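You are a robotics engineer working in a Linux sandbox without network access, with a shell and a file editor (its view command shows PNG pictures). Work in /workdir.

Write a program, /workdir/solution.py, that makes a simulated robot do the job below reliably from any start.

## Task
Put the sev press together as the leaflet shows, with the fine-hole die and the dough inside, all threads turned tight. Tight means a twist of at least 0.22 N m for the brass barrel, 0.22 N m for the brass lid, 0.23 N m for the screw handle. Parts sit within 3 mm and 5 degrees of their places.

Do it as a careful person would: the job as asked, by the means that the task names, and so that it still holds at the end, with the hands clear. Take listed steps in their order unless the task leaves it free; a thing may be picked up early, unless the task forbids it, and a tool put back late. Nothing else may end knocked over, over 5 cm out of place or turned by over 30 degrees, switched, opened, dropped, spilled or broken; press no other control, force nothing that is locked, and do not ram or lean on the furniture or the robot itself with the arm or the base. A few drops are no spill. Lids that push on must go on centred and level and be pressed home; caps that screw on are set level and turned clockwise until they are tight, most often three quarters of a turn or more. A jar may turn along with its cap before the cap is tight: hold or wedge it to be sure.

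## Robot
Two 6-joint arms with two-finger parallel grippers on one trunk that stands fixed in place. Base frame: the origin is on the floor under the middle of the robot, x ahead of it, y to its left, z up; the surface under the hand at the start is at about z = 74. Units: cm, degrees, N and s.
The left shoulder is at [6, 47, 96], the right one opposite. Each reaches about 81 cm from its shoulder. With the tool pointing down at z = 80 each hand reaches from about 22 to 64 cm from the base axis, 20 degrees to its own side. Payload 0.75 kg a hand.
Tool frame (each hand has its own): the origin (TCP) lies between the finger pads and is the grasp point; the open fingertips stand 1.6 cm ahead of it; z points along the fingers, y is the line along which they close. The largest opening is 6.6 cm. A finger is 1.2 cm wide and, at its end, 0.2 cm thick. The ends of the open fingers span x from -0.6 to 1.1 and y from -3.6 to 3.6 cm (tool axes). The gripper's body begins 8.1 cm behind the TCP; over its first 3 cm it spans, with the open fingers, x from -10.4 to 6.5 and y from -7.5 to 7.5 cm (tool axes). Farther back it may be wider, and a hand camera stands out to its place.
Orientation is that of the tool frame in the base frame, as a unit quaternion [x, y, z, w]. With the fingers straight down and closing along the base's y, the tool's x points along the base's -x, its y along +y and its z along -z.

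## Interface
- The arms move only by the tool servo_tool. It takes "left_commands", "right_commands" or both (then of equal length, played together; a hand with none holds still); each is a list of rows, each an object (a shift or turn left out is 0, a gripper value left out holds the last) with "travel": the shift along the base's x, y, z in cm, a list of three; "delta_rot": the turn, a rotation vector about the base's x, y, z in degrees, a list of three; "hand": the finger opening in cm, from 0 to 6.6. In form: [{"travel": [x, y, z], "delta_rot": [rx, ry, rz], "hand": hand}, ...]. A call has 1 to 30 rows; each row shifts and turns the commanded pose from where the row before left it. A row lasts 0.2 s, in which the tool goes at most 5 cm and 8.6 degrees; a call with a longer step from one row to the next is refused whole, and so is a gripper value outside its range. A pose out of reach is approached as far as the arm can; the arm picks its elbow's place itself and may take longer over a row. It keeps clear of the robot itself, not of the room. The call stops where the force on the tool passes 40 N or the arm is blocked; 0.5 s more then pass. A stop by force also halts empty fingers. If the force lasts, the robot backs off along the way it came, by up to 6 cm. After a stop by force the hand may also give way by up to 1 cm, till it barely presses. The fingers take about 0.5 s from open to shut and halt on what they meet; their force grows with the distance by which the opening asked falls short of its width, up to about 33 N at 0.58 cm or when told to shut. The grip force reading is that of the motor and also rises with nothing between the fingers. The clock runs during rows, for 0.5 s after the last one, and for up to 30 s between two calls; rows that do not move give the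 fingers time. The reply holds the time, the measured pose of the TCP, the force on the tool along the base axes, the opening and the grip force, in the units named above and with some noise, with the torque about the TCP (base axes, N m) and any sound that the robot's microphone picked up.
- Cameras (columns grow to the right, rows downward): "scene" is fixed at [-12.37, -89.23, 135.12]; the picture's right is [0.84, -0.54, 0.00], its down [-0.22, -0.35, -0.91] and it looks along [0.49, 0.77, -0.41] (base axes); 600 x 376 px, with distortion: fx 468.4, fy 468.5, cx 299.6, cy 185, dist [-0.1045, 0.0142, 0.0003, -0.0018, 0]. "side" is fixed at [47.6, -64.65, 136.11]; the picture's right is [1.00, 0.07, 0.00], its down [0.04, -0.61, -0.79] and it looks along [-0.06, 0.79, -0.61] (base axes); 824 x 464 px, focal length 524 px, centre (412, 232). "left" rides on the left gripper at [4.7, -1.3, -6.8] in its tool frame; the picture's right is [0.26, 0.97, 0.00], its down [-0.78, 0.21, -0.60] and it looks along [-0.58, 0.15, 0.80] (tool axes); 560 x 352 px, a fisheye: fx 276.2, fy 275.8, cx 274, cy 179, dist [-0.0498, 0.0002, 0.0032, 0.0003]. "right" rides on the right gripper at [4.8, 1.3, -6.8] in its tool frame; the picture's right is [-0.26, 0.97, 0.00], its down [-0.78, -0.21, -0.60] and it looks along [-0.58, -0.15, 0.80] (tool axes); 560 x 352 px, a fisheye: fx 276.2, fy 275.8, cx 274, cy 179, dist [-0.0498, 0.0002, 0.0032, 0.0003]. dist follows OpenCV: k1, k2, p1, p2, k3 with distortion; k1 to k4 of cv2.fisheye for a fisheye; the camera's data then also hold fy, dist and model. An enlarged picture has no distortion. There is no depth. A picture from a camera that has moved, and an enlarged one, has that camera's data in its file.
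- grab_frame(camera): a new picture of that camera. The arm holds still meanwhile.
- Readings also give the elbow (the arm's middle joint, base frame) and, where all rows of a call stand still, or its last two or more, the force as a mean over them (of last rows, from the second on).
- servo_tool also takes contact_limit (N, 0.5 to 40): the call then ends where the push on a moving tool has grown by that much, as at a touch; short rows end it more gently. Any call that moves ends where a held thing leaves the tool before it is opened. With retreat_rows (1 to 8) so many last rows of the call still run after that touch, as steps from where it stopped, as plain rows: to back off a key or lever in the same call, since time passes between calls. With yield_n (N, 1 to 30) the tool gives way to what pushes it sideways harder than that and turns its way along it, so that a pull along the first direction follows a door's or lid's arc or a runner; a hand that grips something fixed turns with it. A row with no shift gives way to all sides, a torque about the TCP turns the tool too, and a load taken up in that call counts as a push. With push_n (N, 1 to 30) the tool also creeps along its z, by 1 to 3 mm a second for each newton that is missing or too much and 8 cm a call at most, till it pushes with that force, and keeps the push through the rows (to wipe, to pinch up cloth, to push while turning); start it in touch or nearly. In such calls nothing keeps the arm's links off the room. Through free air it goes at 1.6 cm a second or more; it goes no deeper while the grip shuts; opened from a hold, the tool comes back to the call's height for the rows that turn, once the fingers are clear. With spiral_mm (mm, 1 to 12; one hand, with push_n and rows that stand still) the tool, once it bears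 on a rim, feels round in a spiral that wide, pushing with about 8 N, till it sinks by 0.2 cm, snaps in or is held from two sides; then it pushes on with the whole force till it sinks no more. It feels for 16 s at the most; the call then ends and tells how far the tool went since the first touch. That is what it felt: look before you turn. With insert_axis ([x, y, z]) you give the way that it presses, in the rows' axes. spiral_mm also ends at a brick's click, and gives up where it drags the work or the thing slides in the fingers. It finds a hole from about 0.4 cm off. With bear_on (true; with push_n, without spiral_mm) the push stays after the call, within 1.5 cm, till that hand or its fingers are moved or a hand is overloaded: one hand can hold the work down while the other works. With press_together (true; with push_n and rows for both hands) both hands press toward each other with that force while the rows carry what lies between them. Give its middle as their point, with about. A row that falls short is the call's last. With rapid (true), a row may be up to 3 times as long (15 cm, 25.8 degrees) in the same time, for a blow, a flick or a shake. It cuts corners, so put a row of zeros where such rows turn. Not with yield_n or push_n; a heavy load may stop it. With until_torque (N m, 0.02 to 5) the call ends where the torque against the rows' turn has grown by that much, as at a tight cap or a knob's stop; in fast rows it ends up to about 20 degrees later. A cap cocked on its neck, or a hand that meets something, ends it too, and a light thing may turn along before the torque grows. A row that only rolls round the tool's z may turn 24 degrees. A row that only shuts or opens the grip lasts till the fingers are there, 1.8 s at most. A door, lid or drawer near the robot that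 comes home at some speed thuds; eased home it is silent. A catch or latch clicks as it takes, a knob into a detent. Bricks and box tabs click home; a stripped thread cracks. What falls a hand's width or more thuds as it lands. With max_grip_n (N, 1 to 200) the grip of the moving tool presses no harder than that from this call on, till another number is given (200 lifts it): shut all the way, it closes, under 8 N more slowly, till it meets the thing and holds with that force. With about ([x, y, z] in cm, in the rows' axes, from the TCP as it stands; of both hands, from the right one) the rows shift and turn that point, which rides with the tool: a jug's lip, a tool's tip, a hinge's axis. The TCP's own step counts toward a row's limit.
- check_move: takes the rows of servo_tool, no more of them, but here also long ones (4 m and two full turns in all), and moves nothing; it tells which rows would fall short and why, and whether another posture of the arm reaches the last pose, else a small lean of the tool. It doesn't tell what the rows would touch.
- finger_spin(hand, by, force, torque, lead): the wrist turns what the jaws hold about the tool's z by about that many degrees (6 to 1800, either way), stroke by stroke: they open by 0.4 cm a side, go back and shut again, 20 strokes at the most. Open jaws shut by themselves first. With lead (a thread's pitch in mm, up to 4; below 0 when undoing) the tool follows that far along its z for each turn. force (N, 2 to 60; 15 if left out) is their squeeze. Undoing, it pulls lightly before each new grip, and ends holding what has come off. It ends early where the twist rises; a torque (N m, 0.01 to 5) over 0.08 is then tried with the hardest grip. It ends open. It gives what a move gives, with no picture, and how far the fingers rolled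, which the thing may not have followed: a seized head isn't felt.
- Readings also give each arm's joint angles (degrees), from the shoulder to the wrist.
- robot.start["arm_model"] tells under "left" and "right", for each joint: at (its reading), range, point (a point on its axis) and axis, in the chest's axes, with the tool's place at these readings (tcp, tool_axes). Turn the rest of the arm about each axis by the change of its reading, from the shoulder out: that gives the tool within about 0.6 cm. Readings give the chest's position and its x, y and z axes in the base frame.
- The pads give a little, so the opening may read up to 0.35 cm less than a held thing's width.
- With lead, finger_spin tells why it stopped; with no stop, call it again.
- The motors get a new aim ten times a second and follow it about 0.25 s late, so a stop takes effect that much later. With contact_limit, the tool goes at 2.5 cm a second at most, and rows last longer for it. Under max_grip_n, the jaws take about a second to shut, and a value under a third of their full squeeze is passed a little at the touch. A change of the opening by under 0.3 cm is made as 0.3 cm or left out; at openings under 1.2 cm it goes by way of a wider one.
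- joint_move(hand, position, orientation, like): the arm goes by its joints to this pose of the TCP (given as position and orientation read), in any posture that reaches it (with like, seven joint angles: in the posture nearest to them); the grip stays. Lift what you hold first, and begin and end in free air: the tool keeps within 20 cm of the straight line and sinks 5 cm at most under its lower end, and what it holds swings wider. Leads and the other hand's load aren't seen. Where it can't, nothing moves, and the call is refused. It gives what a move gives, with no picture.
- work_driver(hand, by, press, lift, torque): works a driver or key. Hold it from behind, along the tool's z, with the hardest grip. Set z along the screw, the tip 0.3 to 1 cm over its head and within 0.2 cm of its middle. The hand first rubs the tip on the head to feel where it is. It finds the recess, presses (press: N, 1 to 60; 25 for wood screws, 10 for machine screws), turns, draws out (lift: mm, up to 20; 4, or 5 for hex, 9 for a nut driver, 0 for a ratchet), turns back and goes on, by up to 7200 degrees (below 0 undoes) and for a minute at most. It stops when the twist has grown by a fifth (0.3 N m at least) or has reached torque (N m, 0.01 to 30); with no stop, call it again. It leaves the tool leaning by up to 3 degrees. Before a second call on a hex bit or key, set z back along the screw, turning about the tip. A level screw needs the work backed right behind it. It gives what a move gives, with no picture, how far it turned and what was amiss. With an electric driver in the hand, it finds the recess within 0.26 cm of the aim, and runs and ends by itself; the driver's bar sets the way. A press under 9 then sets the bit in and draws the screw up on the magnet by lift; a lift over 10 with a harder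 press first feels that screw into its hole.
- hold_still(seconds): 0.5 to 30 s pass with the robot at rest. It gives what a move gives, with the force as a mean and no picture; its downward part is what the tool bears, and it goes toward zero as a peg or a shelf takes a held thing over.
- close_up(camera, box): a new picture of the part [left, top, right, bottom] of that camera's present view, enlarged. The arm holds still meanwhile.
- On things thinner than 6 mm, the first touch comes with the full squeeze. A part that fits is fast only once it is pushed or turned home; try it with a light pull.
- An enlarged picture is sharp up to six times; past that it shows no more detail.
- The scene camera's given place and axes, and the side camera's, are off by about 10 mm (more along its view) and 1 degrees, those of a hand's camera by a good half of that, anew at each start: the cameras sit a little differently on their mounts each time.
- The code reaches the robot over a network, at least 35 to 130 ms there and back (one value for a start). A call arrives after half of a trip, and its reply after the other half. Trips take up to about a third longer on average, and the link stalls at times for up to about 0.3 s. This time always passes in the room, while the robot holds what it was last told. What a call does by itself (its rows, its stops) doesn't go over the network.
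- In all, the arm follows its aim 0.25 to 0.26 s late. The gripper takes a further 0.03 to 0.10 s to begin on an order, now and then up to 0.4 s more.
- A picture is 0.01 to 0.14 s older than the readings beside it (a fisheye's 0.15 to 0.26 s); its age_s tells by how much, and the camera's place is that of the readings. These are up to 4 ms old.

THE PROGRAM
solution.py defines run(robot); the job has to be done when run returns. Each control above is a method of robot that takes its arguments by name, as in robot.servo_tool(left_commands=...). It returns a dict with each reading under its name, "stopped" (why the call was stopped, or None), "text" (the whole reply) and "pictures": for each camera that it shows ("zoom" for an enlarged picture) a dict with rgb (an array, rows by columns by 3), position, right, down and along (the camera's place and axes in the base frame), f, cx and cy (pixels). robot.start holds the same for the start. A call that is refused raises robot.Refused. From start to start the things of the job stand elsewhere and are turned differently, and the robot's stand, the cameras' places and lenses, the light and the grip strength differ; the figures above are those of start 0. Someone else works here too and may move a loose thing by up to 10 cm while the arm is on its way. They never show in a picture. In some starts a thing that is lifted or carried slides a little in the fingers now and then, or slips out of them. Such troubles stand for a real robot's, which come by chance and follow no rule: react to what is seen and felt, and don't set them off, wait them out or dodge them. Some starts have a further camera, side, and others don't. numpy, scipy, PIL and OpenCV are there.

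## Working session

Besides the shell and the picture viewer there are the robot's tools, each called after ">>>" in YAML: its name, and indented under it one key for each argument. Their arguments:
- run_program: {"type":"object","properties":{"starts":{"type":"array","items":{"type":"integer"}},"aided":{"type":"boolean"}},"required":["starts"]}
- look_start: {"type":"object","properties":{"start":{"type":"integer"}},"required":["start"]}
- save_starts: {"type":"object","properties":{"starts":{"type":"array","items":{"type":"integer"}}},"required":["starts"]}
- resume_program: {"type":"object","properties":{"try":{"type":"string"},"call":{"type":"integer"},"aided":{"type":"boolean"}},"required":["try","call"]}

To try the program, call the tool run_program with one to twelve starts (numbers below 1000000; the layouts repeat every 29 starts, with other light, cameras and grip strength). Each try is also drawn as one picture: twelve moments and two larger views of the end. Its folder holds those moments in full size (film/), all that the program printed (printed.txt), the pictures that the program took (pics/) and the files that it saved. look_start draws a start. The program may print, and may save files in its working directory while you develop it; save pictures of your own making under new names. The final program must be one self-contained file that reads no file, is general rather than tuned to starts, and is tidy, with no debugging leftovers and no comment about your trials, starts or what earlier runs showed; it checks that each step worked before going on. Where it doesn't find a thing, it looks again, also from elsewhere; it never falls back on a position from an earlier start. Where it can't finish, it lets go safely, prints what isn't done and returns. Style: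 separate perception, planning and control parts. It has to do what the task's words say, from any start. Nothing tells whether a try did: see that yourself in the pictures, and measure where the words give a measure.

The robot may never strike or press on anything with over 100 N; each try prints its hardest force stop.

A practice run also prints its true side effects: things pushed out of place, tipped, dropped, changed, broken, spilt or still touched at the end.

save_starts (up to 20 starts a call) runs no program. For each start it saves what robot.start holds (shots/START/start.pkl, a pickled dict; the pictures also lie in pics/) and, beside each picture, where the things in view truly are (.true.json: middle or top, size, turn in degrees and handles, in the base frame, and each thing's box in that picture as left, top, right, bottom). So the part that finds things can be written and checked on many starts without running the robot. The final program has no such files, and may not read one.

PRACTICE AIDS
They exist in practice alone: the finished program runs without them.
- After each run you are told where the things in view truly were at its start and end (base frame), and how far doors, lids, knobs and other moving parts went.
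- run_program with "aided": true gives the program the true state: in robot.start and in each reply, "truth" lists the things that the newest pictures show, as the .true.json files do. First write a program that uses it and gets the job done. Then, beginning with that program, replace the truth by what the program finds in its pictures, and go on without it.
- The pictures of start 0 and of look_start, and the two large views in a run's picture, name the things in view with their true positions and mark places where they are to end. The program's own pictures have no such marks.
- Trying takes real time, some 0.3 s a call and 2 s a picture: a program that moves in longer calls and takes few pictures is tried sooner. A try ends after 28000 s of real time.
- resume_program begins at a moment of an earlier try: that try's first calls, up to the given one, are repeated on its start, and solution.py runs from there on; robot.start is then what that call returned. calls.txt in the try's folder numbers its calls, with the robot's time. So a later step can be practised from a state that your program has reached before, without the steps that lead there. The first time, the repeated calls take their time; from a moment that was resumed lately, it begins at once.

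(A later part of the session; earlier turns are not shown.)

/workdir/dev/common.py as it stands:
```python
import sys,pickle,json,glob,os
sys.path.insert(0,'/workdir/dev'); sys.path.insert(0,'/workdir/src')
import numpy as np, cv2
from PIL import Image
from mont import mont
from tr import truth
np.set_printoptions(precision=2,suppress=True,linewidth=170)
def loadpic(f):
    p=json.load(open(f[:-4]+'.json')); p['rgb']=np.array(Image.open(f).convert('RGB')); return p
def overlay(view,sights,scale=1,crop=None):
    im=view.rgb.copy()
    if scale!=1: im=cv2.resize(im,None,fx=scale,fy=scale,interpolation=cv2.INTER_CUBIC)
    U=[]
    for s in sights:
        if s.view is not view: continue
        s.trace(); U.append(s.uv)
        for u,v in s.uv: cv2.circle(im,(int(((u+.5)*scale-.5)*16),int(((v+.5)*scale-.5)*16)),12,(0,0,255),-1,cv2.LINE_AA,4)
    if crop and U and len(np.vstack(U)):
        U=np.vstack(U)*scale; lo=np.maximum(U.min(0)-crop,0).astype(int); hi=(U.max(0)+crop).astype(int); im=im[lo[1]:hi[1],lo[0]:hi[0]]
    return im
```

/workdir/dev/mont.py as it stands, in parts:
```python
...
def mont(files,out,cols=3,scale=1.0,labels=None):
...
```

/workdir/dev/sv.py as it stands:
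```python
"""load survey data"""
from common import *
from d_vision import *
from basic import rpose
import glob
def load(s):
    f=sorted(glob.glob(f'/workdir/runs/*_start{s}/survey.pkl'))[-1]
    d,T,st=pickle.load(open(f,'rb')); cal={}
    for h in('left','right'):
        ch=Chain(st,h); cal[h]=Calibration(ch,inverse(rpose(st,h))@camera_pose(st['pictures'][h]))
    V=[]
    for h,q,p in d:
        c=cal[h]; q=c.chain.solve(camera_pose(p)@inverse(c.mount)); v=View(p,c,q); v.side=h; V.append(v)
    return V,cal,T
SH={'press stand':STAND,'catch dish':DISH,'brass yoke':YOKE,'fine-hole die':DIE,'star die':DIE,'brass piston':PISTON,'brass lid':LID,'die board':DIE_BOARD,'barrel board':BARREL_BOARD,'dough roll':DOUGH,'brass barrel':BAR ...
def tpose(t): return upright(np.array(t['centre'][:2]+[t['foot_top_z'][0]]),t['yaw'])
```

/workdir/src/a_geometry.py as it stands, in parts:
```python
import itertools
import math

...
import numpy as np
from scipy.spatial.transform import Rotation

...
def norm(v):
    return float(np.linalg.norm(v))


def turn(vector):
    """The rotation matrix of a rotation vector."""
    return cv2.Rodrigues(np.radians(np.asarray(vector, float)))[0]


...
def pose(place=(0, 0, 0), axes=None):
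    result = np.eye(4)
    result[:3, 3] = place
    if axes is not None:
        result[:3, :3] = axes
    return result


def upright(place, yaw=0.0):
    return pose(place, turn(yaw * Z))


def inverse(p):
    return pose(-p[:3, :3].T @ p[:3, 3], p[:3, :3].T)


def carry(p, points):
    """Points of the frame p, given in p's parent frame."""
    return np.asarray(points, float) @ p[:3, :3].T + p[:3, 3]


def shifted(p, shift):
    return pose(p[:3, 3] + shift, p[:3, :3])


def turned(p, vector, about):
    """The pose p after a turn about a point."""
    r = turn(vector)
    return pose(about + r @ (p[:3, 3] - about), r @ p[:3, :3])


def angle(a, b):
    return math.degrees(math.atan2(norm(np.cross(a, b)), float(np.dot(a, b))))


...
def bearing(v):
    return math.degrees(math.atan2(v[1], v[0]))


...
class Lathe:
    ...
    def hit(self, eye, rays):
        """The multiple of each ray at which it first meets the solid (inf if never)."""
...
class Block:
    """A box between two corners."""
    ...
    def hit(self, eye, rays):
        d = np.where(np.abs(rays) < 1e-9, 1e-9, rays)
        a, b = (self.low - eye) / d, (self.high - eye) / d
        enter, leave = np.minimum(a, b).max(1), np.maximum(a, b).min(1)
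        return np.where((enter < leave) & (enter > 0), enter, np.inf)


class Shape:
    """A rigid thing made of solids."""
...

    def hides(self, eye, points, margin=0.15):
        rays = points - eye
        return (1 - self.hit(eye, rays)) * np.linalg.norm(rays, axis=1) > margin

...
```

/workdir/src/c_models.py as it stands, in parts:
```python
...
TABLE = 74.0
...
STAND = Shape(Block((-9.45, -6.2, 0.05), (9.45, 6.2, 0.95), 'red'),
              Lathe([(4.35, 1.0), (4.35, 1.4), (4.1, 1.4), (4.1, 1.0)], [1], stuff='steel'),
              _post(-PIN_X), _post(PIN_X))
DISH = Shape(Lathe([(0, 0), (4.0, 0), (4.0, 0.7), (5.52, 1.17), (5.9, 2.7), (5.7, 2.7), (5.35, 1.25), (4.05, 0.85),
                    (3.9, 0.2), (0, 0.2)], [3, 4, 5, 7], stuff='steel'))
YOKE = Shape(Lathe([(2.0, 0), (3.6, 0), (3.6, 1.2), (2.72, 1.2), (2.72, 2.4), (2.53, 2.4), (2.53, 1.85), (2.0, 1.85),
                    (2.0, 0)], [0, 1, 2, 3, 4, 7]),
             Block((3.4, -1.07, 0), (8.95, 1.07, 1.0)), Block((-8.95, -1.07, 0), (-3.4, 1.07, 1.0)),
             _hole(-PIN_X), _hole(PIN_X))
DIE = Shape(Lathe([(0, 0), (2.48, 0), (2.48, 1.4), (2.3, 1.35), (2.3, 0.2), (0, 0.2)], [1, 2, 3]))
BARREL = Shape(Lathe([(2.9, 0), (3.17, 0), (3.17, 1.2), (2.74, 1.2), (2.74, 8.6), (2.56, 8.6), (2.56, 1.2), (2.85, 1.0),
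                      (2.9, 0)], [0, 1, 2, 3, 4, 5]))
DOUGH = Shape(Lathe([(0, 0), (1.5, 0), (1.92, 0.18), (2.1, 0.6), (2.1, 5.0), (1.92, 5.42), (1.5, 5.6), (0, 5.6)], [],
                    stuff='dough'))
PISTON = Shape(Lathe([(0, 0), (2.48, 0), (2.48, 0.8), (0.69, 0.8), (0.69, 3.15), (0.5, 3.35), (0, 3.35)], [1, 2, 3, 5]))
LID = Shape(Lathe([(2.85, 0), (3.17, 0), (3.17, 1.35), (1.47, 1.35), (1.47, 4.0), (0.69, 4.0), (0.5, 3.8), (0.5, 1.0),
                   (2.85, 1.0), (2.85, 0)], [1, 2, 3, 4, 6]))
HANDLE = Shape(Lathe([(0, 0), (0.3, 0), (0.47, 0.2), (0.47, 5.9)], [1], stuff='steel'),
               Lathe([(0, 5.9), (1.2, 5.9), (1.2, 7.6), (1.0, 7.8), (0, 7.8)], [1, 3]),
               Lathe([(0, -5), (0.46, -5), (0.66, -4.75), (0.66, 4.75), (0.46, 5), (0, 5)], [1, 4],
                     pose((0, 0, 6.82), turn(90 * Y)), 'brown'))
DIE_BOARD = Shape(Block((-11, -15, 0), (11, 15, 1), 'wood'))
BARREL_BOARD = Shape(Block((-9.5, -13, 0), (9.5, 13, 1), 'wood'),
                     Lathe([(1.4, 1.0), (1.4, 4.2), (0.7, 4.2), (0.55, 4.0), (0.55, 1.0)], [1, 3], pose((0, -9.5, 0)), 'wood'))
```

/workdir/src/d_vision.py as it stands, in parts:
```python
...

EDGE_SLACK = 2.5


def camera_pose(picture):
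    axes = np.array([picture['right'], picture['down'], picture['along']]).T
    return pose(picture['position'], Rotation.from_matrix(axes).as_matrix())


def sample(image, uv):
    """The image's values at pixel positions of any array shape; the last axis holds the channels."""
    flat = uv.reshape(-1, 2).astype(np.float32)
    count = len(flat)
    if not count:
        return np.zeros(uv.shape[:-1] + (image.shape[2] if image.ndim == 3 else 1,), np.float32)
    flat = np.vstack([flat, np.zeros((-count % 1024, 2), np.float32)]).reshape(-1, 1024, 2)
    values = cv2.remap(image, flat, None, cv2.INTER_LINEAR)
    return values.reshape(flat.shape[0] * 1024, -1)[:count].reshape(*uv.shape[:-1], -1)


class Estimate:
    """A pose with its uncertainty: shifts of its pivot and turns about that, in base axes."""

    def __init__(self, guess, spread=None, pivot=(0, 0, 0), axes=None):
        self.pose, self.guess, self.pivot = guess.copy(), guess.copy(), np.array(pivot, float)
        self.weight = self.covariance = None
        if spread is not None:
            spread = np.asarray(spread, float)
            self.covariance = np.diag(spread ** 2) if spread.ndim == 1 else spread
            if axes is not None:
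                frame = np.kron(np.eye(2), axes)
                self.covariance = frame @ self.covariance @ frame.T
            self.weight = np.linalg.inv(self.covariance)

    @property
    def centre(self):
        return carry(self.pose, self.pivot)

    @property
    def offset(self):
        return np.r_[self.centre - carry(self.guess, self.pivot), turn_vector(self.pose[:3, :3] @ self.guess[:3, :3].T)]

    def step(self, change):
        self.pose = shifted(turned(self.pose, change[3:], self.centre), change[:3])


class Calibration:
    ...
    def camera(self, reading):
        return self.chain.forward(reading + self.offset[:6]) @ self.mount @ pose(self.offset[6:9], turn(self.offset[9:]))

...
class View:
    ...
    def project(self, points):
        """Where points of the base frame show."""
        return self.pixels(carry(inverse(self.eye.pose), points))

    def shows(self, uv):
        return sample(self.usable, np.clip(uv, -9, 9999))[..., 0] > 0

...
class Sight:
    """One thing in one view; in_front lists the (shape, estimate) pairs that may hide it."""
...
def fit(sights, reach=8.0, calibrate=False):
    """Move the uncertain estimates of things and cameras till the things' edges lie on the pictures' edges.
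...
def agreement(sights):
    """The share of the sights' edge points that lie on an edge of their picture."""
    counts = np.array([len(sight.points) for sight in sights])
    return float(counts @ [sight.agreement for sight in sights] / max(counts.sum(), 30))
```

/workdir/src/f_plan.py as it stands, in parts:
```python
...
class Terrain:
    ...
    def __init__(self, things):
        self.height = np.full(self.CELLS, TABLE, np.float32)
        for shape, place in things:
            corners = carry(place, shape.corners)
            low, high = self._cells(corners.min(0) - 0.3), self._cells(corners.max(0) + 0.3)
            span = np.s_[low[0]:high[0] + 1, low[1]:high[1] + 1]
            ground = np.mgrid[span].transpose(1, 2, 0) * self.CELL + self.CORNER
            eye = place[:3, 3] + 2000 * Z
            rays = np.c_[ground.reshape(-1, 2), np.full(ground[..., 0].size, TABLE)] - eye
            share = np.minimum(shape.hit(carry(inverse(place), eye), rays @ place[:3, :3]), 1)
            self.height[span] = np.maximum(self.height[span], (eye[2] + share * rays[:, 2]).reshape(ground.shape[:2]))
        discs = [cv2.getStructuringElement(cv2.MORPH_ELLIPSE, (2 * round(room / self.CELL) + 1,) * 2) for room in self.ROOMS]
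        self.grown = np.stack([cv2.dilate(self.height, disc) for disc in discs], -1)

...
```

View /tmp/m.png

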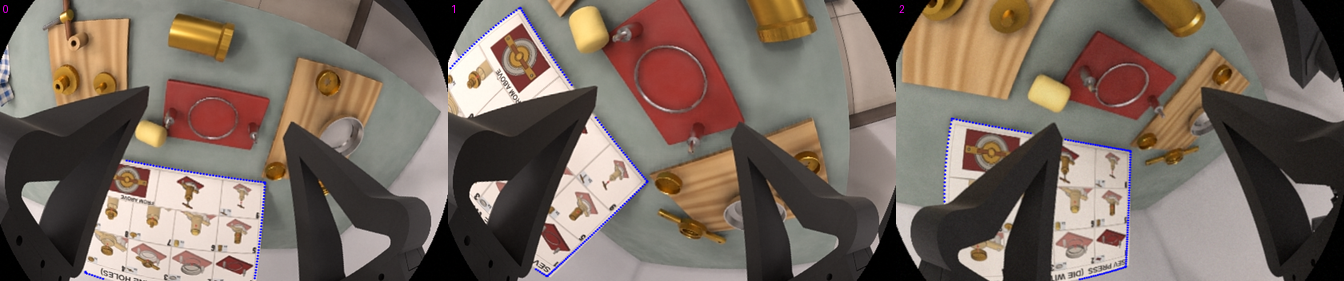

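```bash
cd /workdir; python - <<'EOF'
s=open('src/c_models.py').read()
s+='''LEAFLET = Shape(Block((-21, 0, 0), (21, 0.3, 30), 'grey'))

STANDING = np.eye(4)


def _lying(height, middle, slope=0.0):
    """A thing on its side, with its axis along x and the point `middle` of that axis at this height."""
    return pose(height * Z, turn((90 + slope) * Y) @ turn(90 * Z)) @ pose(-middle * Z)


class Kind:
    """A sort of thing: its shape, the height of its middle, and the ways in which it comes to rest.
    A rest is a pose over a point of the table and the angle after which it looks the same (0: round)."""

    def __init__(self, shape, middle, rests):
        self.shape, self.middle, self.rests = shape, middle * Z, rests


KINDS = {
    'stand': Kind(STAND, 0.5, [(STANDING, 180)]),
    'die board': Kind(DIE_BOARD, 0.5, [(STANDING, 180)]),
    'barrel board': Kind(BARREL_BOARD, 0.5, [(STANDING, 360)]),
    'leaflet': Kind(LEAFLET, 0, [(pose(0.35 * Z, turn(-30 * X)), 360)]),
    'dish': Kind(DISH, 1.4, [(STANDING, 0)]),
    'yoke': Kind(YOKE, 1.0, [(STANDING, 180)]),
    'die': Kind(DIE, 0.7, [(STANDING, 0)]),
    'barrel': Kind(BARREL, 4.3, [(STANDING, 0), (_lying(3.0, 4.3, 3.3), 360)]),
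    'dough': Kind(DOUGH, 2.8, [(STANDING, 0), (_lying(2.1, 2.8), 180)]),
    'piston': Kind(PISTON, 1.0, [(STANDING, 0)]),
    'lid': Kind(LID, 1.5, [(STANDING, 0)]),
    'handle': Kind(HANDLE, 5.5, [(_lying(1.05, 5.5, -7), 360)]),
}
KINDS['star die'] = KINDS['die']
'''
s=s.replace("'steel'","'grey'")
open('src/c_models.py','w').write(s)

s=open('src/a_geometry.py').read()
s=s.replace('''    def hides(self, eye''','''    def heights(self, place, ground, side=1):
        """Where each solid's top (with side -1, its underside) lies over these points; NaN beside it."""
        eye = place[:3, 3] + side * 3000 * Z
        rays = np.c_[ground.reshape(-1, 2), np.full(ground[..., 0].size, place[2, 3])] - eye
        shares = np.array([solid.hit(carry(inverse(place), eye), rays @ place[:3, :3]) for solid in self.solids])
        return (eye[2] + np.where(np.isinf(shares), np.nan, shares) * rays[:, 2]).reshape(-1, *ground.shape[:-1])

    def hides(self, eye''')
open('src/a_geometry.py','w').write(s)

s=open('src/f_plan.py').read()
a=s.index("            eye = place[:3, 3] + 2000 * Z"); b=s.index("        discs = [")
s=s[:a]+"            self.height[span] = np.fmax(self.height[span], np.fmax.reduce(shape.heights(place, ground)))\n"+s[b:]
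s=s.replace("from d_vision import *","from e_scene import *")
open('src/f_plan.py','w').write(s)

s=open('src/d_vision.py').read()
s=s.replace('''EDGE_SLACK = 2.5
''','''EDGE_SLACK = 2.5

# Each stuff's hues, as a line in (log red/green, log green/blue) from the table's hue, and their scatter.
HUES = {'table': ((-0.03, 0.0), (0.0, 0.02), 0.035), 'grey': ((0.07, -0.04), (0.17, 0.03), 0.035),
        'wood': ((0.22, 0.21), (0.35, 0.39), 0.04), 'dough': ((0.1, 0.33), (0.26, 0.54), 0.04),
        'brass': ((0.27, 0.7), (0.55, 2.2), 0.075), 'red': ((0.45, 0.02), (1.1, 0.1), 0.06),
        'brown': ((0.5, 0.27), (0.75, 0.45), 0.055)}
STUFFS = list(HUES)
''')
s=s.replace('''    @property
    def tool(self):''','''    @functools.cached_property
    def stuffs(self):
        """For each pixel, 1 + the index of the stuff that it shows; 0 where a finger is in the way."""
        light = np.log(cv2.GaussianBlur(self.rgb, (0, 0), 0.8).astype(np.float32) + 6)
        hue = light[..., :2] - light[..., 1:]
        table, some = np.array([-0.05, 0.05]), hue[::4, ::4][self.usable[::4, ::4] > 0]
        for width in (0.06, 0.05, 0.04, 0.03):
            weight = np.exp(-0.5 * ((some - table) ** 2).sum(1) / width ** 2) * (some[:, 0] < 0.02)
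            table = (weight @ some + 20 * table) / (weight.sum() + 20)
        misses = []
        for start, end, scatter in HUES.values():
            along, off = np.subtract(end, start, dtype=np.float32), hue - (table + start).astype(np.float32)
            share = np.clip(off @ along / (along @ along), 0, 1)
            misses.append(np.linalg.norm(off - share[..., None] * along, axis=-1) / scatter)
        return (np.argmin(misses, 0) + 1).astype(np.uint8) * self.usable

    @property
    def tool(self):''')
s=s.replace("def sample(image, uv):","def sample(image, uv, how=cv2.INTER_LINEAR):").replace("None, cv2.INTER_LINEAR)\n    return values","None, how)\n    return values")
open('src/d_vision.py','w').write(s)
s=open('src/a_geometry.py').read()
s=s.replace("import itertools\n","import functools\nimport itertools\n").replace("from scipy.spatial","from scipy import ndimage\nfrom scipy.spatial")
open('src/a_geometry.py','w').write(s)
EOF
cat > src/e_scene.py <<'EOF'
from d_vision import *  # DEV

# ======================================================================================
# Perception, part 2: finding the things, and keeping track of where they are.
# ======================================================================================

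CELL = 0.5
FLAT = ('stand', 'die board', 'barrel board')
VIEW_SPREAD = [0.06] * 3 + [0.12] * 3


def square(centre, half):
    """A grid of points on the table."""
    steps = [np.arange(-round(h / CELL), round(h / CELL) + 1) * CELL for h in np.broadcast_to(half, 2)]
    return np.stack(np.meshgrid(*steps, indexing='ij'), -1) + np.asarray(centre)[:2]


class Evidence:
    """How many of the views show each stuff at the points of some levels over the ground."""

    def __init__(self, views, ground, floor, levels):
        self.ground, self.floor, self.levels = ground, floor, levels
        points = np.stack([np.dstack([ground, floor + level]) for level in levels]).astype(np.float32)
        votes = np.zeros((len(STUFFS) + 1,) + points.shape[:-1], np.float32)
        for view in views:
            rays = points - view.eye.pose[:3, 3]
            distance = np.linalg.norm(rays, axis=-1)
            weight = (30 / np.maximum(distance, 25)) ** 2 * (rays[..., 2] < -0.4 * distance)
            stuff = sample(view.stuffs, view.project(points), cv2.INTER_NEAREST)[..., 0]
            for index in range(1, len(votes)):
                votes[index] += weight * (stuff == index)
        self.seen = votes.sum(0)
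        self.share = dict(zip(STUFFS, votes[1:] / (self.seen + 0.1)))

    def match(self, kind, rest):
        """How well the thing, resting so, explains the stuffs if it stands at each point of the ground."""
        reach = np.linalg.norm(carry(rest, kind.shape.corners)[:, :2], axis=1).max()
        ground = square((0, 0), reach + 1)
        tops = np.nan_to_num(kind.shape.heights(rest, ground), nan=-9)
        bottom = np.fmin.reduce(kind.shape.heights(rest, ground, -1))
        stuff = np.array([solid.stuff for solid in kind.shape.solids])[tops.argmax(0)]
        bodies = [ndimage.binary_fill_holes((tops.max(0) > level - 0.35) & (bottom < level + 0.35)) for level in self.levels]
        rings = [ndimage.binary_dilation(body, iterations=3) & ~body for body in bodies]
        score = np.zeros(self.floor.shape, np.float32)
        for level, (body, ring) in enumerate(zip(bodies, rings)):
            own = ndimage.distance_transform_edt(tops.max(0) < -8, return_distances=False, return_indices=True)
            for name in set(stuff[tuple(own)][body]):
                kernel = (stuff[tuple(own)] == name) * (body / np.sum(bodies) - 0.8 * ring / np.sum(rings))
                score += cv2.filter2D(self.share[name][level], -1, kernel.astype(np.float32), borderType=cv2.BORDER_CONSTANT)
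        return score

    def candidates(self, kind, count, yaws=None):
        """The likeliest resting poses of a thing, with their scores."""
        found = []
        for rest, period in kind.rests:
            turns = yaws if yaws is not None else np.arange(0, max(period, 1), 12)
            scores = np.array([self.match(kind, upright((0, 0, 0), yaw) @ rest) for yaw in turns])
            best = scores.max(0)
            peaks = np.argwhere((best == ndimage.maximum_filter(best, 9)) & (best > 0.15))
            for i, j in sorted(peaks, key=lambda peak: -best[tuple(peak)])[:count]:
                place = upright((*self.ground[i, j], self.floor[i, j]), turns[scores[:, i, j].argmax()])
                found.append((float(best[i, j]), place, rest, period))
        return sorted(found, key=lambda one: -one[0])[:count]
EOF
cat > dev/det1.py <<'EOF'
from sv import *
from e_scene import *
import time
N={'dish':'catch dish','yoke':'brass yoke','die':'fine-hole die','barrel':'brass barrel','dough':'dough roll','piston':'brass piston','lid':'brass lid','handle':'screw handle','star die':'star die'}
for s in map(int,sys.argv[1:]):
    V,cal,T,W=pickle.load(open(f'/tmp/cal{s}.pkl','rb')); sh=W[0][1].pose[:3,3]-tpose(T['press stand'])[:3,3]; S=W[0][1].pose[:3,3]
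    t0=time.time(); g=square(S,(26,58)); floor=np.full(g.shape[:2],TABLE)
    for shp,e in W: floor=np.where(np.isfinite(shp.heights(e.pose,g)[0]),TABLE+1,floor)
    E=Evidence(V,g,floor,(.4,1.2,2.2,3.4,5)); t1=time.time()
    for n in list(N)[:-1]:
        out=[]
        for sc,p,rest,per in E.candidates(KINDS[n],4):
            c=carry(p@rest,KINDS[n].middle)-sh; d={m:norm(c[:2]-T[N[m]]['centre'][:2]) for m in N}; m=min(d,key=d.get)
            out.append(f"{sc:.2f} {m if d[m]<3 else '-'}{'L' if rest is not STANDING else ''}({d[m]:.1f})")
        print(s,n,*out,sep=' | ')
    print(round(t1-t0,1),round(time.time()-t1,1))
    pal=np.array([[0,0,0],[90,130,110],[220,220,255],[200,140,80],[255,255,160],[255,190,0],[200,0,0],[110,50,20]])
    ims=[np.tensordot(np.array([E.share[k][l] for k in STUFFS]),pal[1:],(0,0)).astype(np.uint8) for l in(1,3)]
    Image.fromarray(cv2.resize(np.hstack(ims),None,fx=3,fy=3,interpolation=cv2.INTER_NEAREST)).save(f'/tmp/e{s}.png')
EOF
cd dev; sed -i "s/'steel'/'grey'/" col.py; timeout 400 python cal1.py 29 32 43 44 48 55 >/dev/null;  timeout 300 python det1.py 29 44 48; python -c "
from PIL import Image; import numpy as np
Image.fromarray(np.vstack([np.array(Image.open(f'/tmp/e{s}.png')) for s in (29,44)])).save('/tmp/m.png')"
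```

```text
29 | dish | 0.63 dish(0.2) | 0.44 -(21.3) | 0.44 -(17.1) | 0.43 -(22.9)
29 | yoke | 0.52 yoke(0.1) | 0.37 barrel(2.1) | 0.37 lid(0.3) | 0.30 star die(1.4)
29 | die | 0.78 piston(0.4) | 0.76 die(0.6) | 0.65 star die(0.2) | 0.55 lid(1.0)
29 | barrel | 0.52 barrelL(0.2) | 0.46 lid(0.2) | 0.44 lidL(0.3) | 0.39 dieL(0.9)
29 | dough | 0.63 dough(0.3) | 0.61 doughL(0.4)
29 | piston | 0.50 piston(0.4) | 0.49 die(0.6) | 0.45 star die(0.5) | 0.37 lid(1.1)
29 | lid | 0.47 lid(0.2) | 0.42 die(0.6) | 0.39 piston(0.8) | 0.39 star die(0.6)
29 | handle | 0.48 handleL(1.9) | 0.41 -L(4.4) | 0.34 -L(6.2) | 0.32 lidL(1.0)
1.1 1.0
44 | dish | 0.61 dish(0.6) | 0.44 -(32.6) | 0.44 -(10.6) | 0.39 -(16.0)
44 | yoke | 0.53 yoke(0.7) | 0.43 lid(0.5) | 0.42 -(3.2) | 0.30 die(0.4)
44 | die | 0.78 piston(0.3) | 0.72 die(0.2) | 0.66 star die(0.4) | 0.53 lid(0.8)
44 | barrel | 0.59 barrelL(0.2) | 0.54 lid(0.5) | 0.49 lidL(0.6) | 0.44 yokeL(0.9)
44 | dough | 0.68 doughL(0.2) | 0.50 dough(1.2)
44 | piston | 0.50 piston(0.3) | 0.50 die(0.4) | 0.45 star die(0.8) | 0.37 lid(1.6)
44 | lid | 0.54 lid(0.5) | 0.42 die(0.6) | 0.39 star die(0.9) | 0.38 -(4.2)
44 | handle | 0.47 handleL(2.2) | 0.37 -L(4.8) | 0.32 lidL(1.2) | 0.31 yokeL(1.1)
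1.1 1.0
48 | dish | 0.62 dish(0.6) | 0.47 -(24.3) | 0.46 -(25.7) | 0.41 -(30.5)
48 | yoke | 0.52 yoke(0.8) | 0.40 barrel(2.0) | 0.37 lid(0.6) | 0.28 star die(0.5)
48 | die | 0.75 piston(0.3) | 0.67 die(0.3) | 0.62 star die(0.1) | 0.49 lid(1.4)
48 | barrel | 0.48 lidL(1.6) | 0.46 barrelL(0.1) | 0.40 yokeL(0.8) | 0.38 -L(4.7)
48 | dough | 0.59 doughL(0.4) | 0.56 dough(0.4)
48 | piston | 0.50 piston(0.3) | 0.44 star die(0.6) | 0.41 die(0.3) | 0.34 -(6.7)
48 | lid | 0.39 lid(0.1) | 0.39 star die(0.4) | 0.38 piston(1.0) | 0.36 die(0.5)
48 | handle | 0.48 handleL(1.5) | 0.33 -L(6.4) | 0.33 -L(7.4) | 0.33 yokeL(1.5)
1.1 1.1
```

View /tmp/m.png

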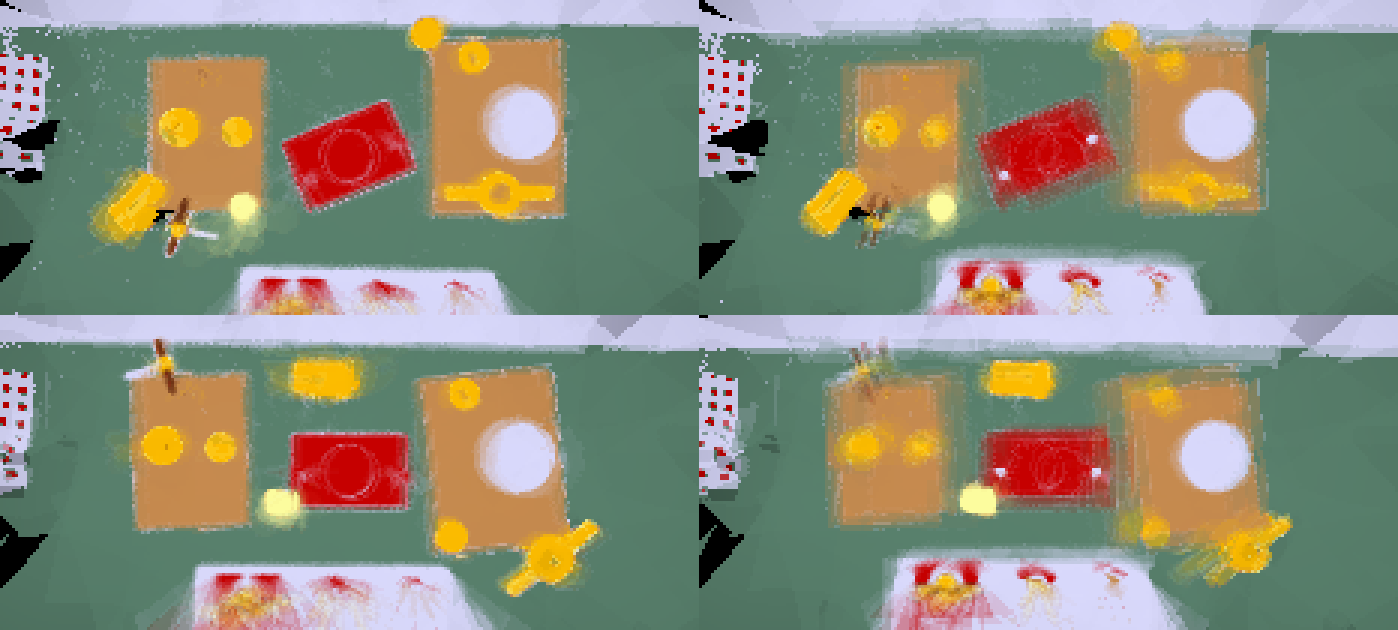

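```bash
cd /workdir; python - <<'EOF'
s=open('src/e_scene.py').read()
s=s.replace('''        score = np.zeros(self.floor.shape, np.float32)
        for level, (body, ring) in enumerate(zip(bodies, rings)):
            own = ndimage.distance_transform_edt(tops.max(0) < -8, return_distances=False, return_indices=True)
            for name in set(stuff[tuple(own)][body]):
                kernel = (stuff[tuple(own)] == name) * (body / np.sum(bodies) - 0.8 * ring / np.sum(rings))
''','''        stuff = stuff[tuple(ndimage.distance_transform_edt(tops.max(0) < -8, return_distances=False, return_indices=True))]
        score = np.zeros(self.floor.shape, np.float32)
        for level, (body, ring) in enumerate(zip(bodies, rings)):
            for name in set(stuff[body]):
                kernel = (stuff == name) * (body / np.sum(bodies) - 0.8 * ring / np.sum(rings))
''')
s+='''

def best_views(views, point, count):
    """The views that show the point most closely."""
    near = point + np.array([(0, 0, 0), (2, 0, 0), (-2, 0, 0), (0, 2, 0), (0, -2, 0)])
    worth = [view.shows(view.project(near)).mean() / norm(view.eye.pose[:3, 3] - point) for view in views]
    return [views[i] for i in np.argsort(worth)[::-1][:count] if worth[i] > 1 / 90]


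def right_stuff(views, shape, place, in_front):
    """The share of the thing's top that shows in its own stuff."""
    corners = carry(place, shape.corners)
    ground = square(corners.mean(0), np.ptp(corners, axis=0)[:2] / 2).reshape(-1, 2)
    tops = np.nan_to_num(shape.heights(place, ground), nan=0)
    on = tops.max(0) > 0
    points = np.c_[ground, tops.max(0)][on]
    wanted = np.array([STUFFS.index(solid.stuff) + 1 for solid in shape.solids])[tops.argmax(0)[on]]
    right = seen = 0
    for view in views:
        stuff = sample(view.stuffs, view.project(points), cv2.INTER_NEAREST)[:, 0]
        for other, estimate in in_front:
            back = inverse(estimate.pose)
            stuff[other.hides(carry(back, view.eye.pose[:3, 3]), carry(back, points), 1.0)] = 0
        right, seen = right + (stuff == wanted).sum(), seen + (stuff > 0).sum()
    return right / max(seen, 0.2 * len(points))


def perforation(views, place):
    """How speckled the outer part of a die's floor is against its middle: high for fine holes, low for a star."""
    steps = np.arange(-2.0, 2.01, 0.04)
    grid = np.stack(np.meshgrid(steps, steps), -1)
    radius = np.linalg.norm(grid, axis=-1)
    floor = carry(place, np.dstack([grid, np.full(radius.shape, 0.2)]))
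    outer = inner = 1e-9
    for view in views:
        eye, uv = carry(inverse(place), view.eye.pose[:3, 3]), view.project(floor)
        clear = view.shows(uv) & (np.linalg.norm(grid + (eye[:2] - grid) * 1.2 / (eye[2] - 0.2), axis=-1) < 2.1)
        light = np.log(sample(view.rgb, uv).astype(np.float32) + 10)
        blobs = [cv2.GaussianBlur(light, (0, 0), fine) - cv2.GaussianBlur(light, (0, 0), 2.5 * fine) for fine in (2, 6)]
        ring, middle = clear & (radius > 1.1) & (radius < 1.75), clear & (radius < 0.9)
        if ring.sum() > 800 and middle.sum() > 1000:
            outer += np.median(np.linalg.norm(blobs[0], axis=-1)[ring])
            inner += np.linalg.norm(blobs[1], axis=-1)[middle].mean()
    return outer / inner


class Scene:
    """Where the things are. Parts that sit in the press are kept as poses in the stand's frame."""

    def __init__(self):
        self.things = {}
        self.seated = {}

    def place(self, name):
        return self.things['stand'].pose @ self.seated[name] if name in self.seated else self.things[name].pose

    def shapes(self, but=()):
        """The shape and pose of all that is known."""
        return [(KINDS[name].shape, self.place(name)) for name in (*self.things, *self.seated) if name not in but]

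    def near(self, point, but=(), reach=16.0):
        """The things that may hide what is at this point."""
        return [(shape, Estimate(place)) for shape, place in self.shapes((*but, 'leaflet'))
                if norm((place[:3, 3] - point)[:2]) < reach + np.abs(shape.corners[:, :2]).max() - 6]

    def floor(self, ground):
        """The height of the table, or of the flat thing on it."""
        floor = np.full(ground.shape[:-1], TABLE)
        for name in FLAT:
            if name in self.things:
                floor[np.isfinite(KINDS[name].shape.heights(self.place(name), ground)[0])] = TABLE + 1
        return floor

    def refine(self, name, place, views, spread, reach=8.0):
        """Fit a guess at a thing to the views. Gives its estimate and how well that agrees with them."""
        kind = KINDS[name]
        estimate = Estimate(place, spread, kind.middle)
        in_front = self.near(estimate.centre, [name])
        sights = [Sight(view, kind.shape, estimate, in_front) for view in views]
        if not sights:
            return estimate, 0.0
        fit(sights, reach)
        return estimate, agreement(sights) * min(1.0, right_stuff(views, kind.shape, estimate.pose, in_front) / 0.7)

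    def calibrate(self, views, around):
        """Learn the arms' errors from views of the stand, then find the boards and refine on all three."""
        seen = []
        for view in views:
            ground = square(around, 20)
            found = Evidence([view], ground, np.full(ground.shape[:2], TABLE), (0.9,)).candidates(KINDS['stand'], 1)
            if found and found[0][0] > 0.35:
                place, eye = found[0][1], view.eye.pose
                view.eye = Estimate(eye, [1.5] * 3 + [3.5] * 3, carry(inverse(eye), place[:3, 3]))
                sight = Sight(view, STAND, Estimate(place))
                fit([sight], 16)
                if agreement([sight]) > 0.5:
                    seen.append((view, place))
        if any(sum(view.calibration is calibration for view, _ in seen) < 3 for calibration in {v.calibration for v in views}):
            return False
        stand = self.things['stand'] = Estimate(seen[0][1], [5, 5, 0.02, 0.02, 0.02, 10])
        for view, place in seen:
            half_turn = upright((0, 0, 0), 180 * (place[:3, 0] @ stand.pose[:3, 0] < 0))
            view.eye = Estimate(stand.pose @ half_turn @ inverse(place) @ view.eye.pose, VIEW_SPREAD)
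        fit([Sight(view, STAND, stand) for view, _ in seen], 3, calibrate=True)
        for view in views:
            view.eye = Estimate(view.calibration.camera(view.reading), VIEW_SPREAD)
        self.find_furniture(views)
        in_front = [(KINDS[name].shape, self.things[name]) for name in FLAT if name in self.things]
        fit([Sight(view, shape, estimate, in_front) for view in views for shape, estimate in in_front], 8, calibrate=True)
        for view in views:
            view.eye = Estimate(view.eye.pose)
        return True

    def find_furniture(self, views):
        stand = self.place('stand')[:3, 3]
        for name, offset, levels in (('die board', (0, 25, 0), (0.9,)), ('barrel board', (0, -25, 0), (0.9,)),
                                     ('leaflet', (20, 0, 0), (1, 3, 6, 9))):
            ground = square(stand + offset, (32, 36))
            evidence = Evidence(views, ground, np.full(ground.shape[:2], TABLE), levels)
            best = 0.3
            for _, place, rest, _ in evidence.candidates(KINDS[name], 3, np.arange(-110, -69, 4)):
                if norm((place[:3, 3] - stand - offset)[:2]) < 16:
                    estimate, score = self.refine(name, place @ rest, views, [3, 3, 0.02, 0.02, 0.02, 5], 16)
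                    if score > best:
                        best, self.things[name] = score, estimate

    def find(self, names, views, centre, half):
        """Search the views for these loose things. Those that are found are noted; gives their names."""
        for name in names:
            self.things.pop(name, None)
        ground = square(centre, half)
        evidence = Evidence(views, ground, self.floor(ground), (0.4, 1.2, 2.2, 3.4, 5.0))
        guesses = []
        for name in [name for name in names if name != 'star die' or 'die' not in names]:
            for _, place, rest, period in evidence.candidates(KINDS[name], 6):
                near = best_views(views, place[:3, 3] + 1.5 * Z, 6)
                for flip in (0, 180) if name == 'barrel' and period else (0,):
                    guess = place @ upright((0, 0, 0), flip) @ rest
                    estimate, score = self.refine(name, guess, near, [0.7, 0.7, 0.5, 8, 8, 8], 10)
                    guesses.append((score, name, estimate, near))
        self.guesses = guesses  # DEV
        taken = [place[:3, 3] for name, place in ((n, self.place(n)) for n in self.things) if name not in (*FLAT, 'leaflet')]
        return guesses
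'''
open('src/e_scene.py','w').write(s)
EOF
cat > dev/det2.py <<'EOF'
from sv import *
from e_scene import *
import time
N={'dish':'catch dish','yoke':'brass yoke','die':'fine-hole die','barrel':'brass barrel','dough':'dough roll','piston':'brass piston','lid':'brass lid','handle':'screw handle','star die':'star die'}
for s in map(int,sys.argv[1:]):
    V,cal,T=load(s); t0=time.time(); sc=Scene(); ok=sc.calibrate(V,np.array(T['press stand']['centre'])+2); t1=time.time()
    sh=sc.place('stand')[:3,3]-tpose(T['press stand'])[:3,3]
    print(s,ok,sh,[(n,sc.place(n)[:2,3]-sh[:2]-T[n]['centre'][:2] if n in T else sc.place(n)[:2,3]) for n in sc.things if n!='stand'])
    G=sc.find(list(N),V,sc.place('stand')[:3,3],(26,58))
    for n in list(N)[:-1]:
        out=[]
        for score,name,e,near in sorted(G,key=lambda g:-g[0]):
            if name!=n: continue
            c=e.centre-sh; d={m:norm(c[:2]-T[N[m]]['centre'][:2]) for m in N}; m=min(d,key=d.get)
            out.append(f"{score:.2f} {m if d[m]<3 else '-'}({d[m]:.1f},{angle(e.pose[:3,2],Z):.0f})"+(f" p{perforation(near,e.pose):.2f}" if n=='die' else ''))
        print('  ',n,T[N[n]]['tilt'],*out[:4 if n=='die' else 3],sep=' | ')
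    print(round(t1-t0,1),round(time.time()-t1,1))
EOF
cd dev; timeout 500 python det2.py 29 32 43 44 48 55
```

```text
29 True [-0.39  0.    0.04] [('die board', array([-0.04,  0.05])), ('barrel board', array([-0.06, -0.09])), ('leaflet', array([-9.65,  0.23]))]
   | dish | 0 | 0.54 dish(0.2,2) | 0.28 -(26.6,4) | 0.20 -(21.6,2)
   | yoke | 0 | 0.60 yoke(0.2,0) | 0.17 lid(0.4,2) | 0.13 barrel(2.2,9)
   | die | 17 | 0.60 star die(0.1,1) p0.13 | 0.54 die(0.3,11) p0.58 | 0.44 piston(0.1,1) p0.09 | 0.33 lid(0.9,9) p0.18
   | barrel | 85 | 0.61 barrel(0.2,86) | 0.37 barrel(0.4,90) | 0.25 lid(0.2,1)
   | dough | 0 | 0.81 dough(0.1,1) | 0.27 dough(0.1,83)
   | piston | 0 | 0.68 piston(0.1,1) | 0.50 star die(0.2,3) | 0.39 die(0.4,11)
   | lid | 0 | 0.69 lid(0.1,1) | 0.27 die(0.6,5) | 0.21 star die(0.7,5)
   | handle | 83 | 0.36 handle(1.7,84) | 0.36 -(4.3,92) | 0.12 die(1.3,91)
4.7 3.9
32 True [-0.02  0.17  0.04] [('die board', array([-0.03,  0.03])), ('barrel board', array([-0.05, -0.1 ])), ('leaflet', array([-9.68, -0.36]))]
   | dish | 0 | 0.54 dish(0.1,1) | 0.29 -(23.7,5) | 0.15 -(23.4,10)
   | yoke | 6 | 0.55 yoke(0.0,4) | 0.23 barrel(2.0,8) | 0.11 lid(0.3,10)
   | die | 0 | 0.62 star die(0.1,1) p0.13 | 0.61 die(0.1,2) p0.69 | 0.50 piston(0.0,1) p0.09 | 0.45 yoke(1.4,12) p0.32
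   | barrel | 93 | 0.37 barrel(1.6,94) | 0.22 barrel(1.7,95) | 0.16 yoke(0.3,95)
   | dough | 0 | 0.82 dough(0.1,0) | 0.29 dough(0.2,96)
   | piston | 0 | 0.71 piston(0.0,1) | 0.50 star die(0.1,2) | 0.50 die(0.2,7)
   | lid | 0 | 0.64 lid(0.1,0) | 0.41 yoke(0.2,15) | 0.27 die(0.4,9)
   | handle | 90 | 0.34 handle(1.7,85) | 0.25 -(4.2,85) | 0.14 barrel(2.2,89)
5.5 4.0
43 True [1.46 0.01 0.06] [('die board', array([-0.19,  0.05])), ('barrel board', array([ 0.04, -0.09])), ('leaflet', array([-9.5 , -1.46]))]
   | dish | 0 | 0.52 dish(0.3,1) | 0.32 -(27.4,5) | 0.27 -(26.3,8)
   | yoke | 0 | 0.63 yoke(0.2,1) | 0.18 barrel(1.5,4) | 0.12 lid(0.5,9)
   | die | 0 | 0.62 star die(0.2,1) p0.11 | 0.58 die(0.2,1) p0.63 | 0.27 barrel(2.1,4) p0.30 | 0.27 lid(1.3,12) p0.25
   | barrel | 90 | 0.55 barrel(0.1,89) | 0.35 barrel(0.2,86) | 0.21 lid(0.1,2)
   | dough | 90 | 0.81 dough(0.1,92) | 0.08 dough(0.8,4) | 0.05 lid(1.3,86)
   | piston | 0 | 0.64 piston(0.1,0) | 0.53 die(0.2,2) | 0.52 star die(0.3,6)
   | lid | 0 | 0.67 lid(0.1,0) | 0.28 die(0.3,13) | 0.20 -(3.4,4)
   | handle | 90 | 0.54 handle(1.6,89) | 0.09 lid(0.8,95) | 0.09 -(6.7,78)
4.9 3.9
44 True [ 0.23 -0.4   0.05] [('die board', array([0.32, 0.12])), ('barrel board', array([-0.45, -0.  ])), ('leaflet', array([-9.69, -0.27]))]
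   | dish | 0 | 0.56 dish(0.4,0) | 0.23 -(16.2,3) | 0.22 -(14.7,8)
   | yoke | 8 | 0.53 yoke(0.6,6) | 0.19 lid(0.6,9) | 0.12 barrel(2.6,5)
   | die | 0 | 0.66 die(0.2,5) p0.98 | 0.62 star die(0.4,2) p0.14 | 0.48 piston(0.4,2) p0.07 | 0.39 yoke(1.2,8) p0.46
   | barrel | 93 | 0.60 barrel(0.3,94) | 0.40 barrel(0.5,82) | 0.33 lid(0.6,1)
   | dough | 69 | 0.84 dough(0.2,72) | 0.28 dough(1.2,8)
   | piston | 0 | 0.65 piston(0.4,1) | 0.50 star die(0.3,2) | 0.46 die(0.5,7)
   | lid | 0 | 0.69 lid(0.5,0) | 0.36 yoke(0.6,7) | 0.27 star die(0.6,2)
   | handle | 91 | 0.37 handle(2.1,79) | 0.24 -(4.7,89) | 0.12 yoke(1.2,81)
4.5 3.5
48 True [-0.29 -0.11  0.04] [('die board', array([0.04, 0.17])), ('barrel board', array([-0.  , -0.03])), ('leaflet', array([-9.84,  0.13]))]
   | dish | 0 | 0.56 dish(0.2,1) | 0.36 -(19.3,6) | 0.32 -(19.4,9)
   | yoke | 0 | 0.60 yoke(0.2,3) | 0.21 lid(0.5,8) | 0.18 barrel(2.0,8)
   | die | 20 | 0.62 star die(0.2,1) p0.11 | 0.50 die(0.3,6) p0.62 | 0.46 piston(0.1,1) p0.05 | 0.29 lid(1.0,7) p0.14
   | barrel | 101 | 0.46 barrel(0.2,94) | 0.29 barrel(0.1,85) | 0.26 lid(0.1,4)
   | dough | 0 | 0.73 dough(0.1,1) | 0.19 dough(0.2,94)
   | piston | 0 | 0.63 piston(0.1,1) | 0.49 die(0.2,2) | 0.48 star die(0.3,6)
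   | lid | 0 | 0.57 lid(0.1,1) | 0.21 star die(0.5,6) | 0.20 barrel(2.5,6)
   | handle | 90 | 0.61 handle(1.6,88) | 0.11 yoke(1.6,76) | 0.09 -(7.5,86)
4.6 4.0
55 True [0.21 0.52 0.04] [('die board', array([-0.36,  0.05])), ('barrel board', array([ 0.19, -0.11])), ('leaflet', array([-9.61,  0.81]))]
   | dish | 0 | 0.56 dish(0.3,1) | 0.35 -(20.6,6) | 0.31 -(25.3,5)
   | yoke | 5 | 0.46 yoke(0.5,4) | 0.18 barrel(1.0,7) | 0.13 lid(0.8,5)
   | die | 0 | 0.69 die(0.5,6) p0.40 | 0.61 star die(0.3,1) p0.13 | 0.43 piston(0.2,0) p0.07 | 0.31 yoke(2.1,3) p0.28
   | barrel | 93 | 0.31 barrel(0.9,91) | 0.27 lid(0.2,3) | 0.21 barrel(1.4,93)
   | dough | 0 | 0.85 dough(0.4,0) | 0.21 dough(0.5,87) | 0.09 -(4.5,92)
   | piston | 0 | 0.68 piston(0.2,1) | 0.52 star die(0.3,1) | 0.40 die(1.0,4)
   | lid | 0 | 0.70 lid(0.3,1) | 0.38 yoke(1.0,5) | 0.28 barrel(2.5,5)
   | handle | 90 | 0.48 handle(1.5,88) | 0.09 die(1.1,70) | 0.06 lid(1.1,85)
5.0 3.8
```

```bash
cd /workdir; python - <<'EOF'
s=open('src/e_scene.py').read()
a=s.index("        self.guesses = guesses")
s=s[:a]+'''        dies = []
        for score, name, estimate, near in sorted(guesses, key=lambda guess: -guess[0]):
            if name in self.things or score < 0.15 or self._overlaps(name, estimate.pose, dies):
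                continue
            spread = [1, 1, 0.7, 12, 12, 15]
            estimate, score = self.polish(name, estimate.pose, near, spread, 12, flips=name == 'barrel')
            if score < 0.38:
                continue
            if KINDS[name] is KINDS['die']:
                dies.append(estimate.pose)
                name = 'die' if perforation(near, estimate.pose) > 0.24 else 'star die'
                if name in self.things or name in self.seated:
                    continue
            self.things[name] = self.settled(name, estimate, near)
            self.scores[name] = score  # DEV
        return [name for name in names if name in self.things]

    def _overlaps(self, name, place, others):
        middle = carry(place, KINDS[name].middle)
        known = [carry(self.place(n), KINDS[n].middle) for n in self.things if n not in (*FLAT, 'leaflet')]
        return any(norm((middle - point)[:2]) < 3.0 for point in known + [other[:3, 3] for other in others])

    def polish(self, name, place, views, spread, tries, flips=False):
        """Refine from several guesses, since the edges of shiny brass have many false fits."""
        middle, chance = KINDS[name].middle, np.random.default_rng(0)
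        best, top = self.refine(name, place, views, spread)
        for attempt in range(tries):
            nudge = chance.normal(size=6) * spread * 0.6
            guess = shifted(turned(best.pose, nudge[3:], best.centre), nudge[:3])
            if flips and attempt % 3 == 2:
                guess = turned(best.pose, 180 * Z + nudge[3:] / 3, best.centre)
            estimate, score = self.refine(name, guess, views, spread)
            if score > top:
                best, top = estimate, score
        return best, top

    def settled(self, name, estimate, views):
        """A thing that stands about upright on level ground stands quite upright on it."""
        place, shape = estimate.pose, KINDS[name].shape
        ground = square(place[:3, 3], 9)
        under = np.fmin.reduce(shape.heights(upright(place[:3, 3] * [1, 1, 0], bearing(place[:3, 0])), ground, -1)) < 0.1
        floor = self.floor(ground)[under]
        level = np.median(floor)
        if angle(place[:3, 2], Z) > 9 or np.mean(floor == level) < 0.9 or floor.max() > level or abs(place[2, 3] - level) > 0.5:
            return estimate
        guess = upright((*place[:2, 3], level), bearing(place[:3, 0]))
        return self.refine(name, guess, views, [0.3, 0.3, 0.05, 0.1, 0.1, 3], 4)[0]
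'''
s=s.replace("        self.seated = {}\n","        self.seated = {}\n        self.scores = {}  # DEV\n").replace("            middle, chance = KINDS[name].middle, np.random.default_rng(0)","").replace("middle, chance = KINDS[name].middle, np.random.default_rng(0)","chance = np.random.default_rng(0)")
s=s.replace('''        for name in [name for name in names if name != 'star die' or 'die' not in names]:
''','''        for name in names:
''')
open('src/e_scene.py','w').write(s)
EOF
cat > dev/det2.py <<'EOF'
from sv import *
from e_scene import *
import time
N={'dish':'catch dish','yoke':'brass yoke','die':'fine-hole die','barrel':'brass barrel','dough':'dough roll','piston':'brass piston','lid':'brass lid','handle':'screw handle','star die':'star die'}
ims=[]
for s in map(int,sys.argv[1:]):
    V,cal,T=load(s); t0=time.time(); sc=Scene(); ok=sc.calibrate(V,np.array(T['press stand']['centre'])+2); t1=time.time()
    sh=sc.place('stand')[:3,3]-tpose(T['press stand'])[:3,3]
    G=sc.find(list(N),V,sc.place('stand')[:3,3],(26,58)); out=[]
    for n in N:
        if n not in G: out.append(n+' MISSING'); continue
        p=sc.place(n); t=T[N[n]]; d=carry(p,t['size'][2]/2*Z)-sh-t['centre']
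        out.append(f"{n} {sc.scores[n]:.2f} d{norm(d[:2]):.1f} z{d[2]:.1f} t{angle(p[:3,2],Z):.0f}/{t['tilt']}")
        if n in('handle','barrel'):
            v=best_views(V,sc.things[n].centre,1)[0]; ims.append(overlay(v,[Sight(v,KINDS[n].shape,sc.things[n])],2,12))
    print(s,*out,round(t1-t0,1),round(time.time()-t1,1),sep=' | ')
mont(ims,'/tmp/m.png',6,1)
EOF
cd dev; timeout 500 python det2.py 29 32 43 44 48 55
```

```text
29 | dish 0.54 d0.2 z-0.1 t0/0 | yoke 0.60 d0.2 z-0.0 t0/0 | die 0.62 d0.2 z-0.1 t16/17 | barrel 0.61 d0.2 z0.1 t86/85 | dough 0.81 d0.1 z-0.0 t1/0 | piston 0.69 d0.1 z0.0 t0/0 | lid 0.69 d0.1 z-0.0 t0/0 | handle 0.46 d0.1 z-0.1 t82/83 | star die 0.60 d0.1 z-0.1 t0/0 | 4.5 | 8.5
32 | dish 0.54 d0.1 z-0.0 t0/0 | yoke 0.60 d0.1 z-0.0 t6/6 | die 0.62 d0.1 z-0.2 t2/0 | barrel 0.60 d0.1 z0.2 t93/93 | dough 0.82 d0.1 z-0.0 t0/0 | piston 0.71 d0.0 z0.1 t0/0 | lid 0.65 d0.1 z-0.0 t0/0 | handle 0.41 d5.9 z-0.2 t88/90 | star die 0.62 d0.1 z-0.1 t0/0 | 5.1 | 9.5
43 | dish 0.49 d0.3 z-0.0 t0/0 | yoke 0.63 d0.2 z-0.0 t0/0 | die 0.59 d0.2 z-0.2 t1/0 | barrel 0.55 d0.1 z0.0 t89/90 | dough 0.82 d0.1 z0.1 t92/90 | piston 0.65 d0.1 z0.0 t0/0 | lid 0.68 d0.1 z-0.1 t0/0 | handle 0.55 d0.1 z-0.1 t89/90 | star die 0.62 d0.2 z-0.1 t0/0 | 5.1 | 9.4
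44 | dish 0.56 d0.4 z-0.1 t0/0 | yoke 0.60 d0.5 z-0.1 t8/8 | die 0.67 d0.2 z-0.1 t0/0 | barrel 0.60 d0.3 z0.1 t94/93 | dough 0.89 d0.2 z0.0 t69/69 | piston 0.66 d0.4 z0.1 t0/0 | lid 0.69 d0.5 z-0.0 t0/0 | handle 0.42 d0.7 z-0.4 t85/91 | star die 0.64 d0.4 z-0.1 t0/0 | 4.4 | 8.4
48 | dish 0.56 d0.3 z-0.1 t0/0 | yoke 0.63 d0.2 z0.1 t1/0 | die 0.54 d0.6 z-0.8 t32/20 | barrel 0.63 d0.1 z0.1 t101/101 | dough 0.79 d0.1 z-0.0 t1/0 | piston 0.64 d0.1 z0.0 t0/0 | lid 0.58 d0.1 z-0.0 t0/0 | handle 0.62 d0.0 z-0.0 t89/90 | star die 0.62 d0.2 z-0.1 t0/0 | 4.6 | 8.8
55 | dish 0.57 d0.3 z-0.1 t0/0 | yoke 0.58 d0.4 z0.0 t6/5 | die 0.70 d0.5 z-0.1 t0/0 | barrel 0.48 d0.4 z-0.0 t93/93 | dough 0.85 d0.4 z-0.0 t0/0 | piston 0.69 d0.2 z0.1 t0/0 | lid 0.70 d0.3 z-0.0 t0/0 | handle 0.48 d0.2 z-0.1 t88/90 | star die 0.62 d0.3 z-0.1 t0/0 | 4.7 | 8.2
```

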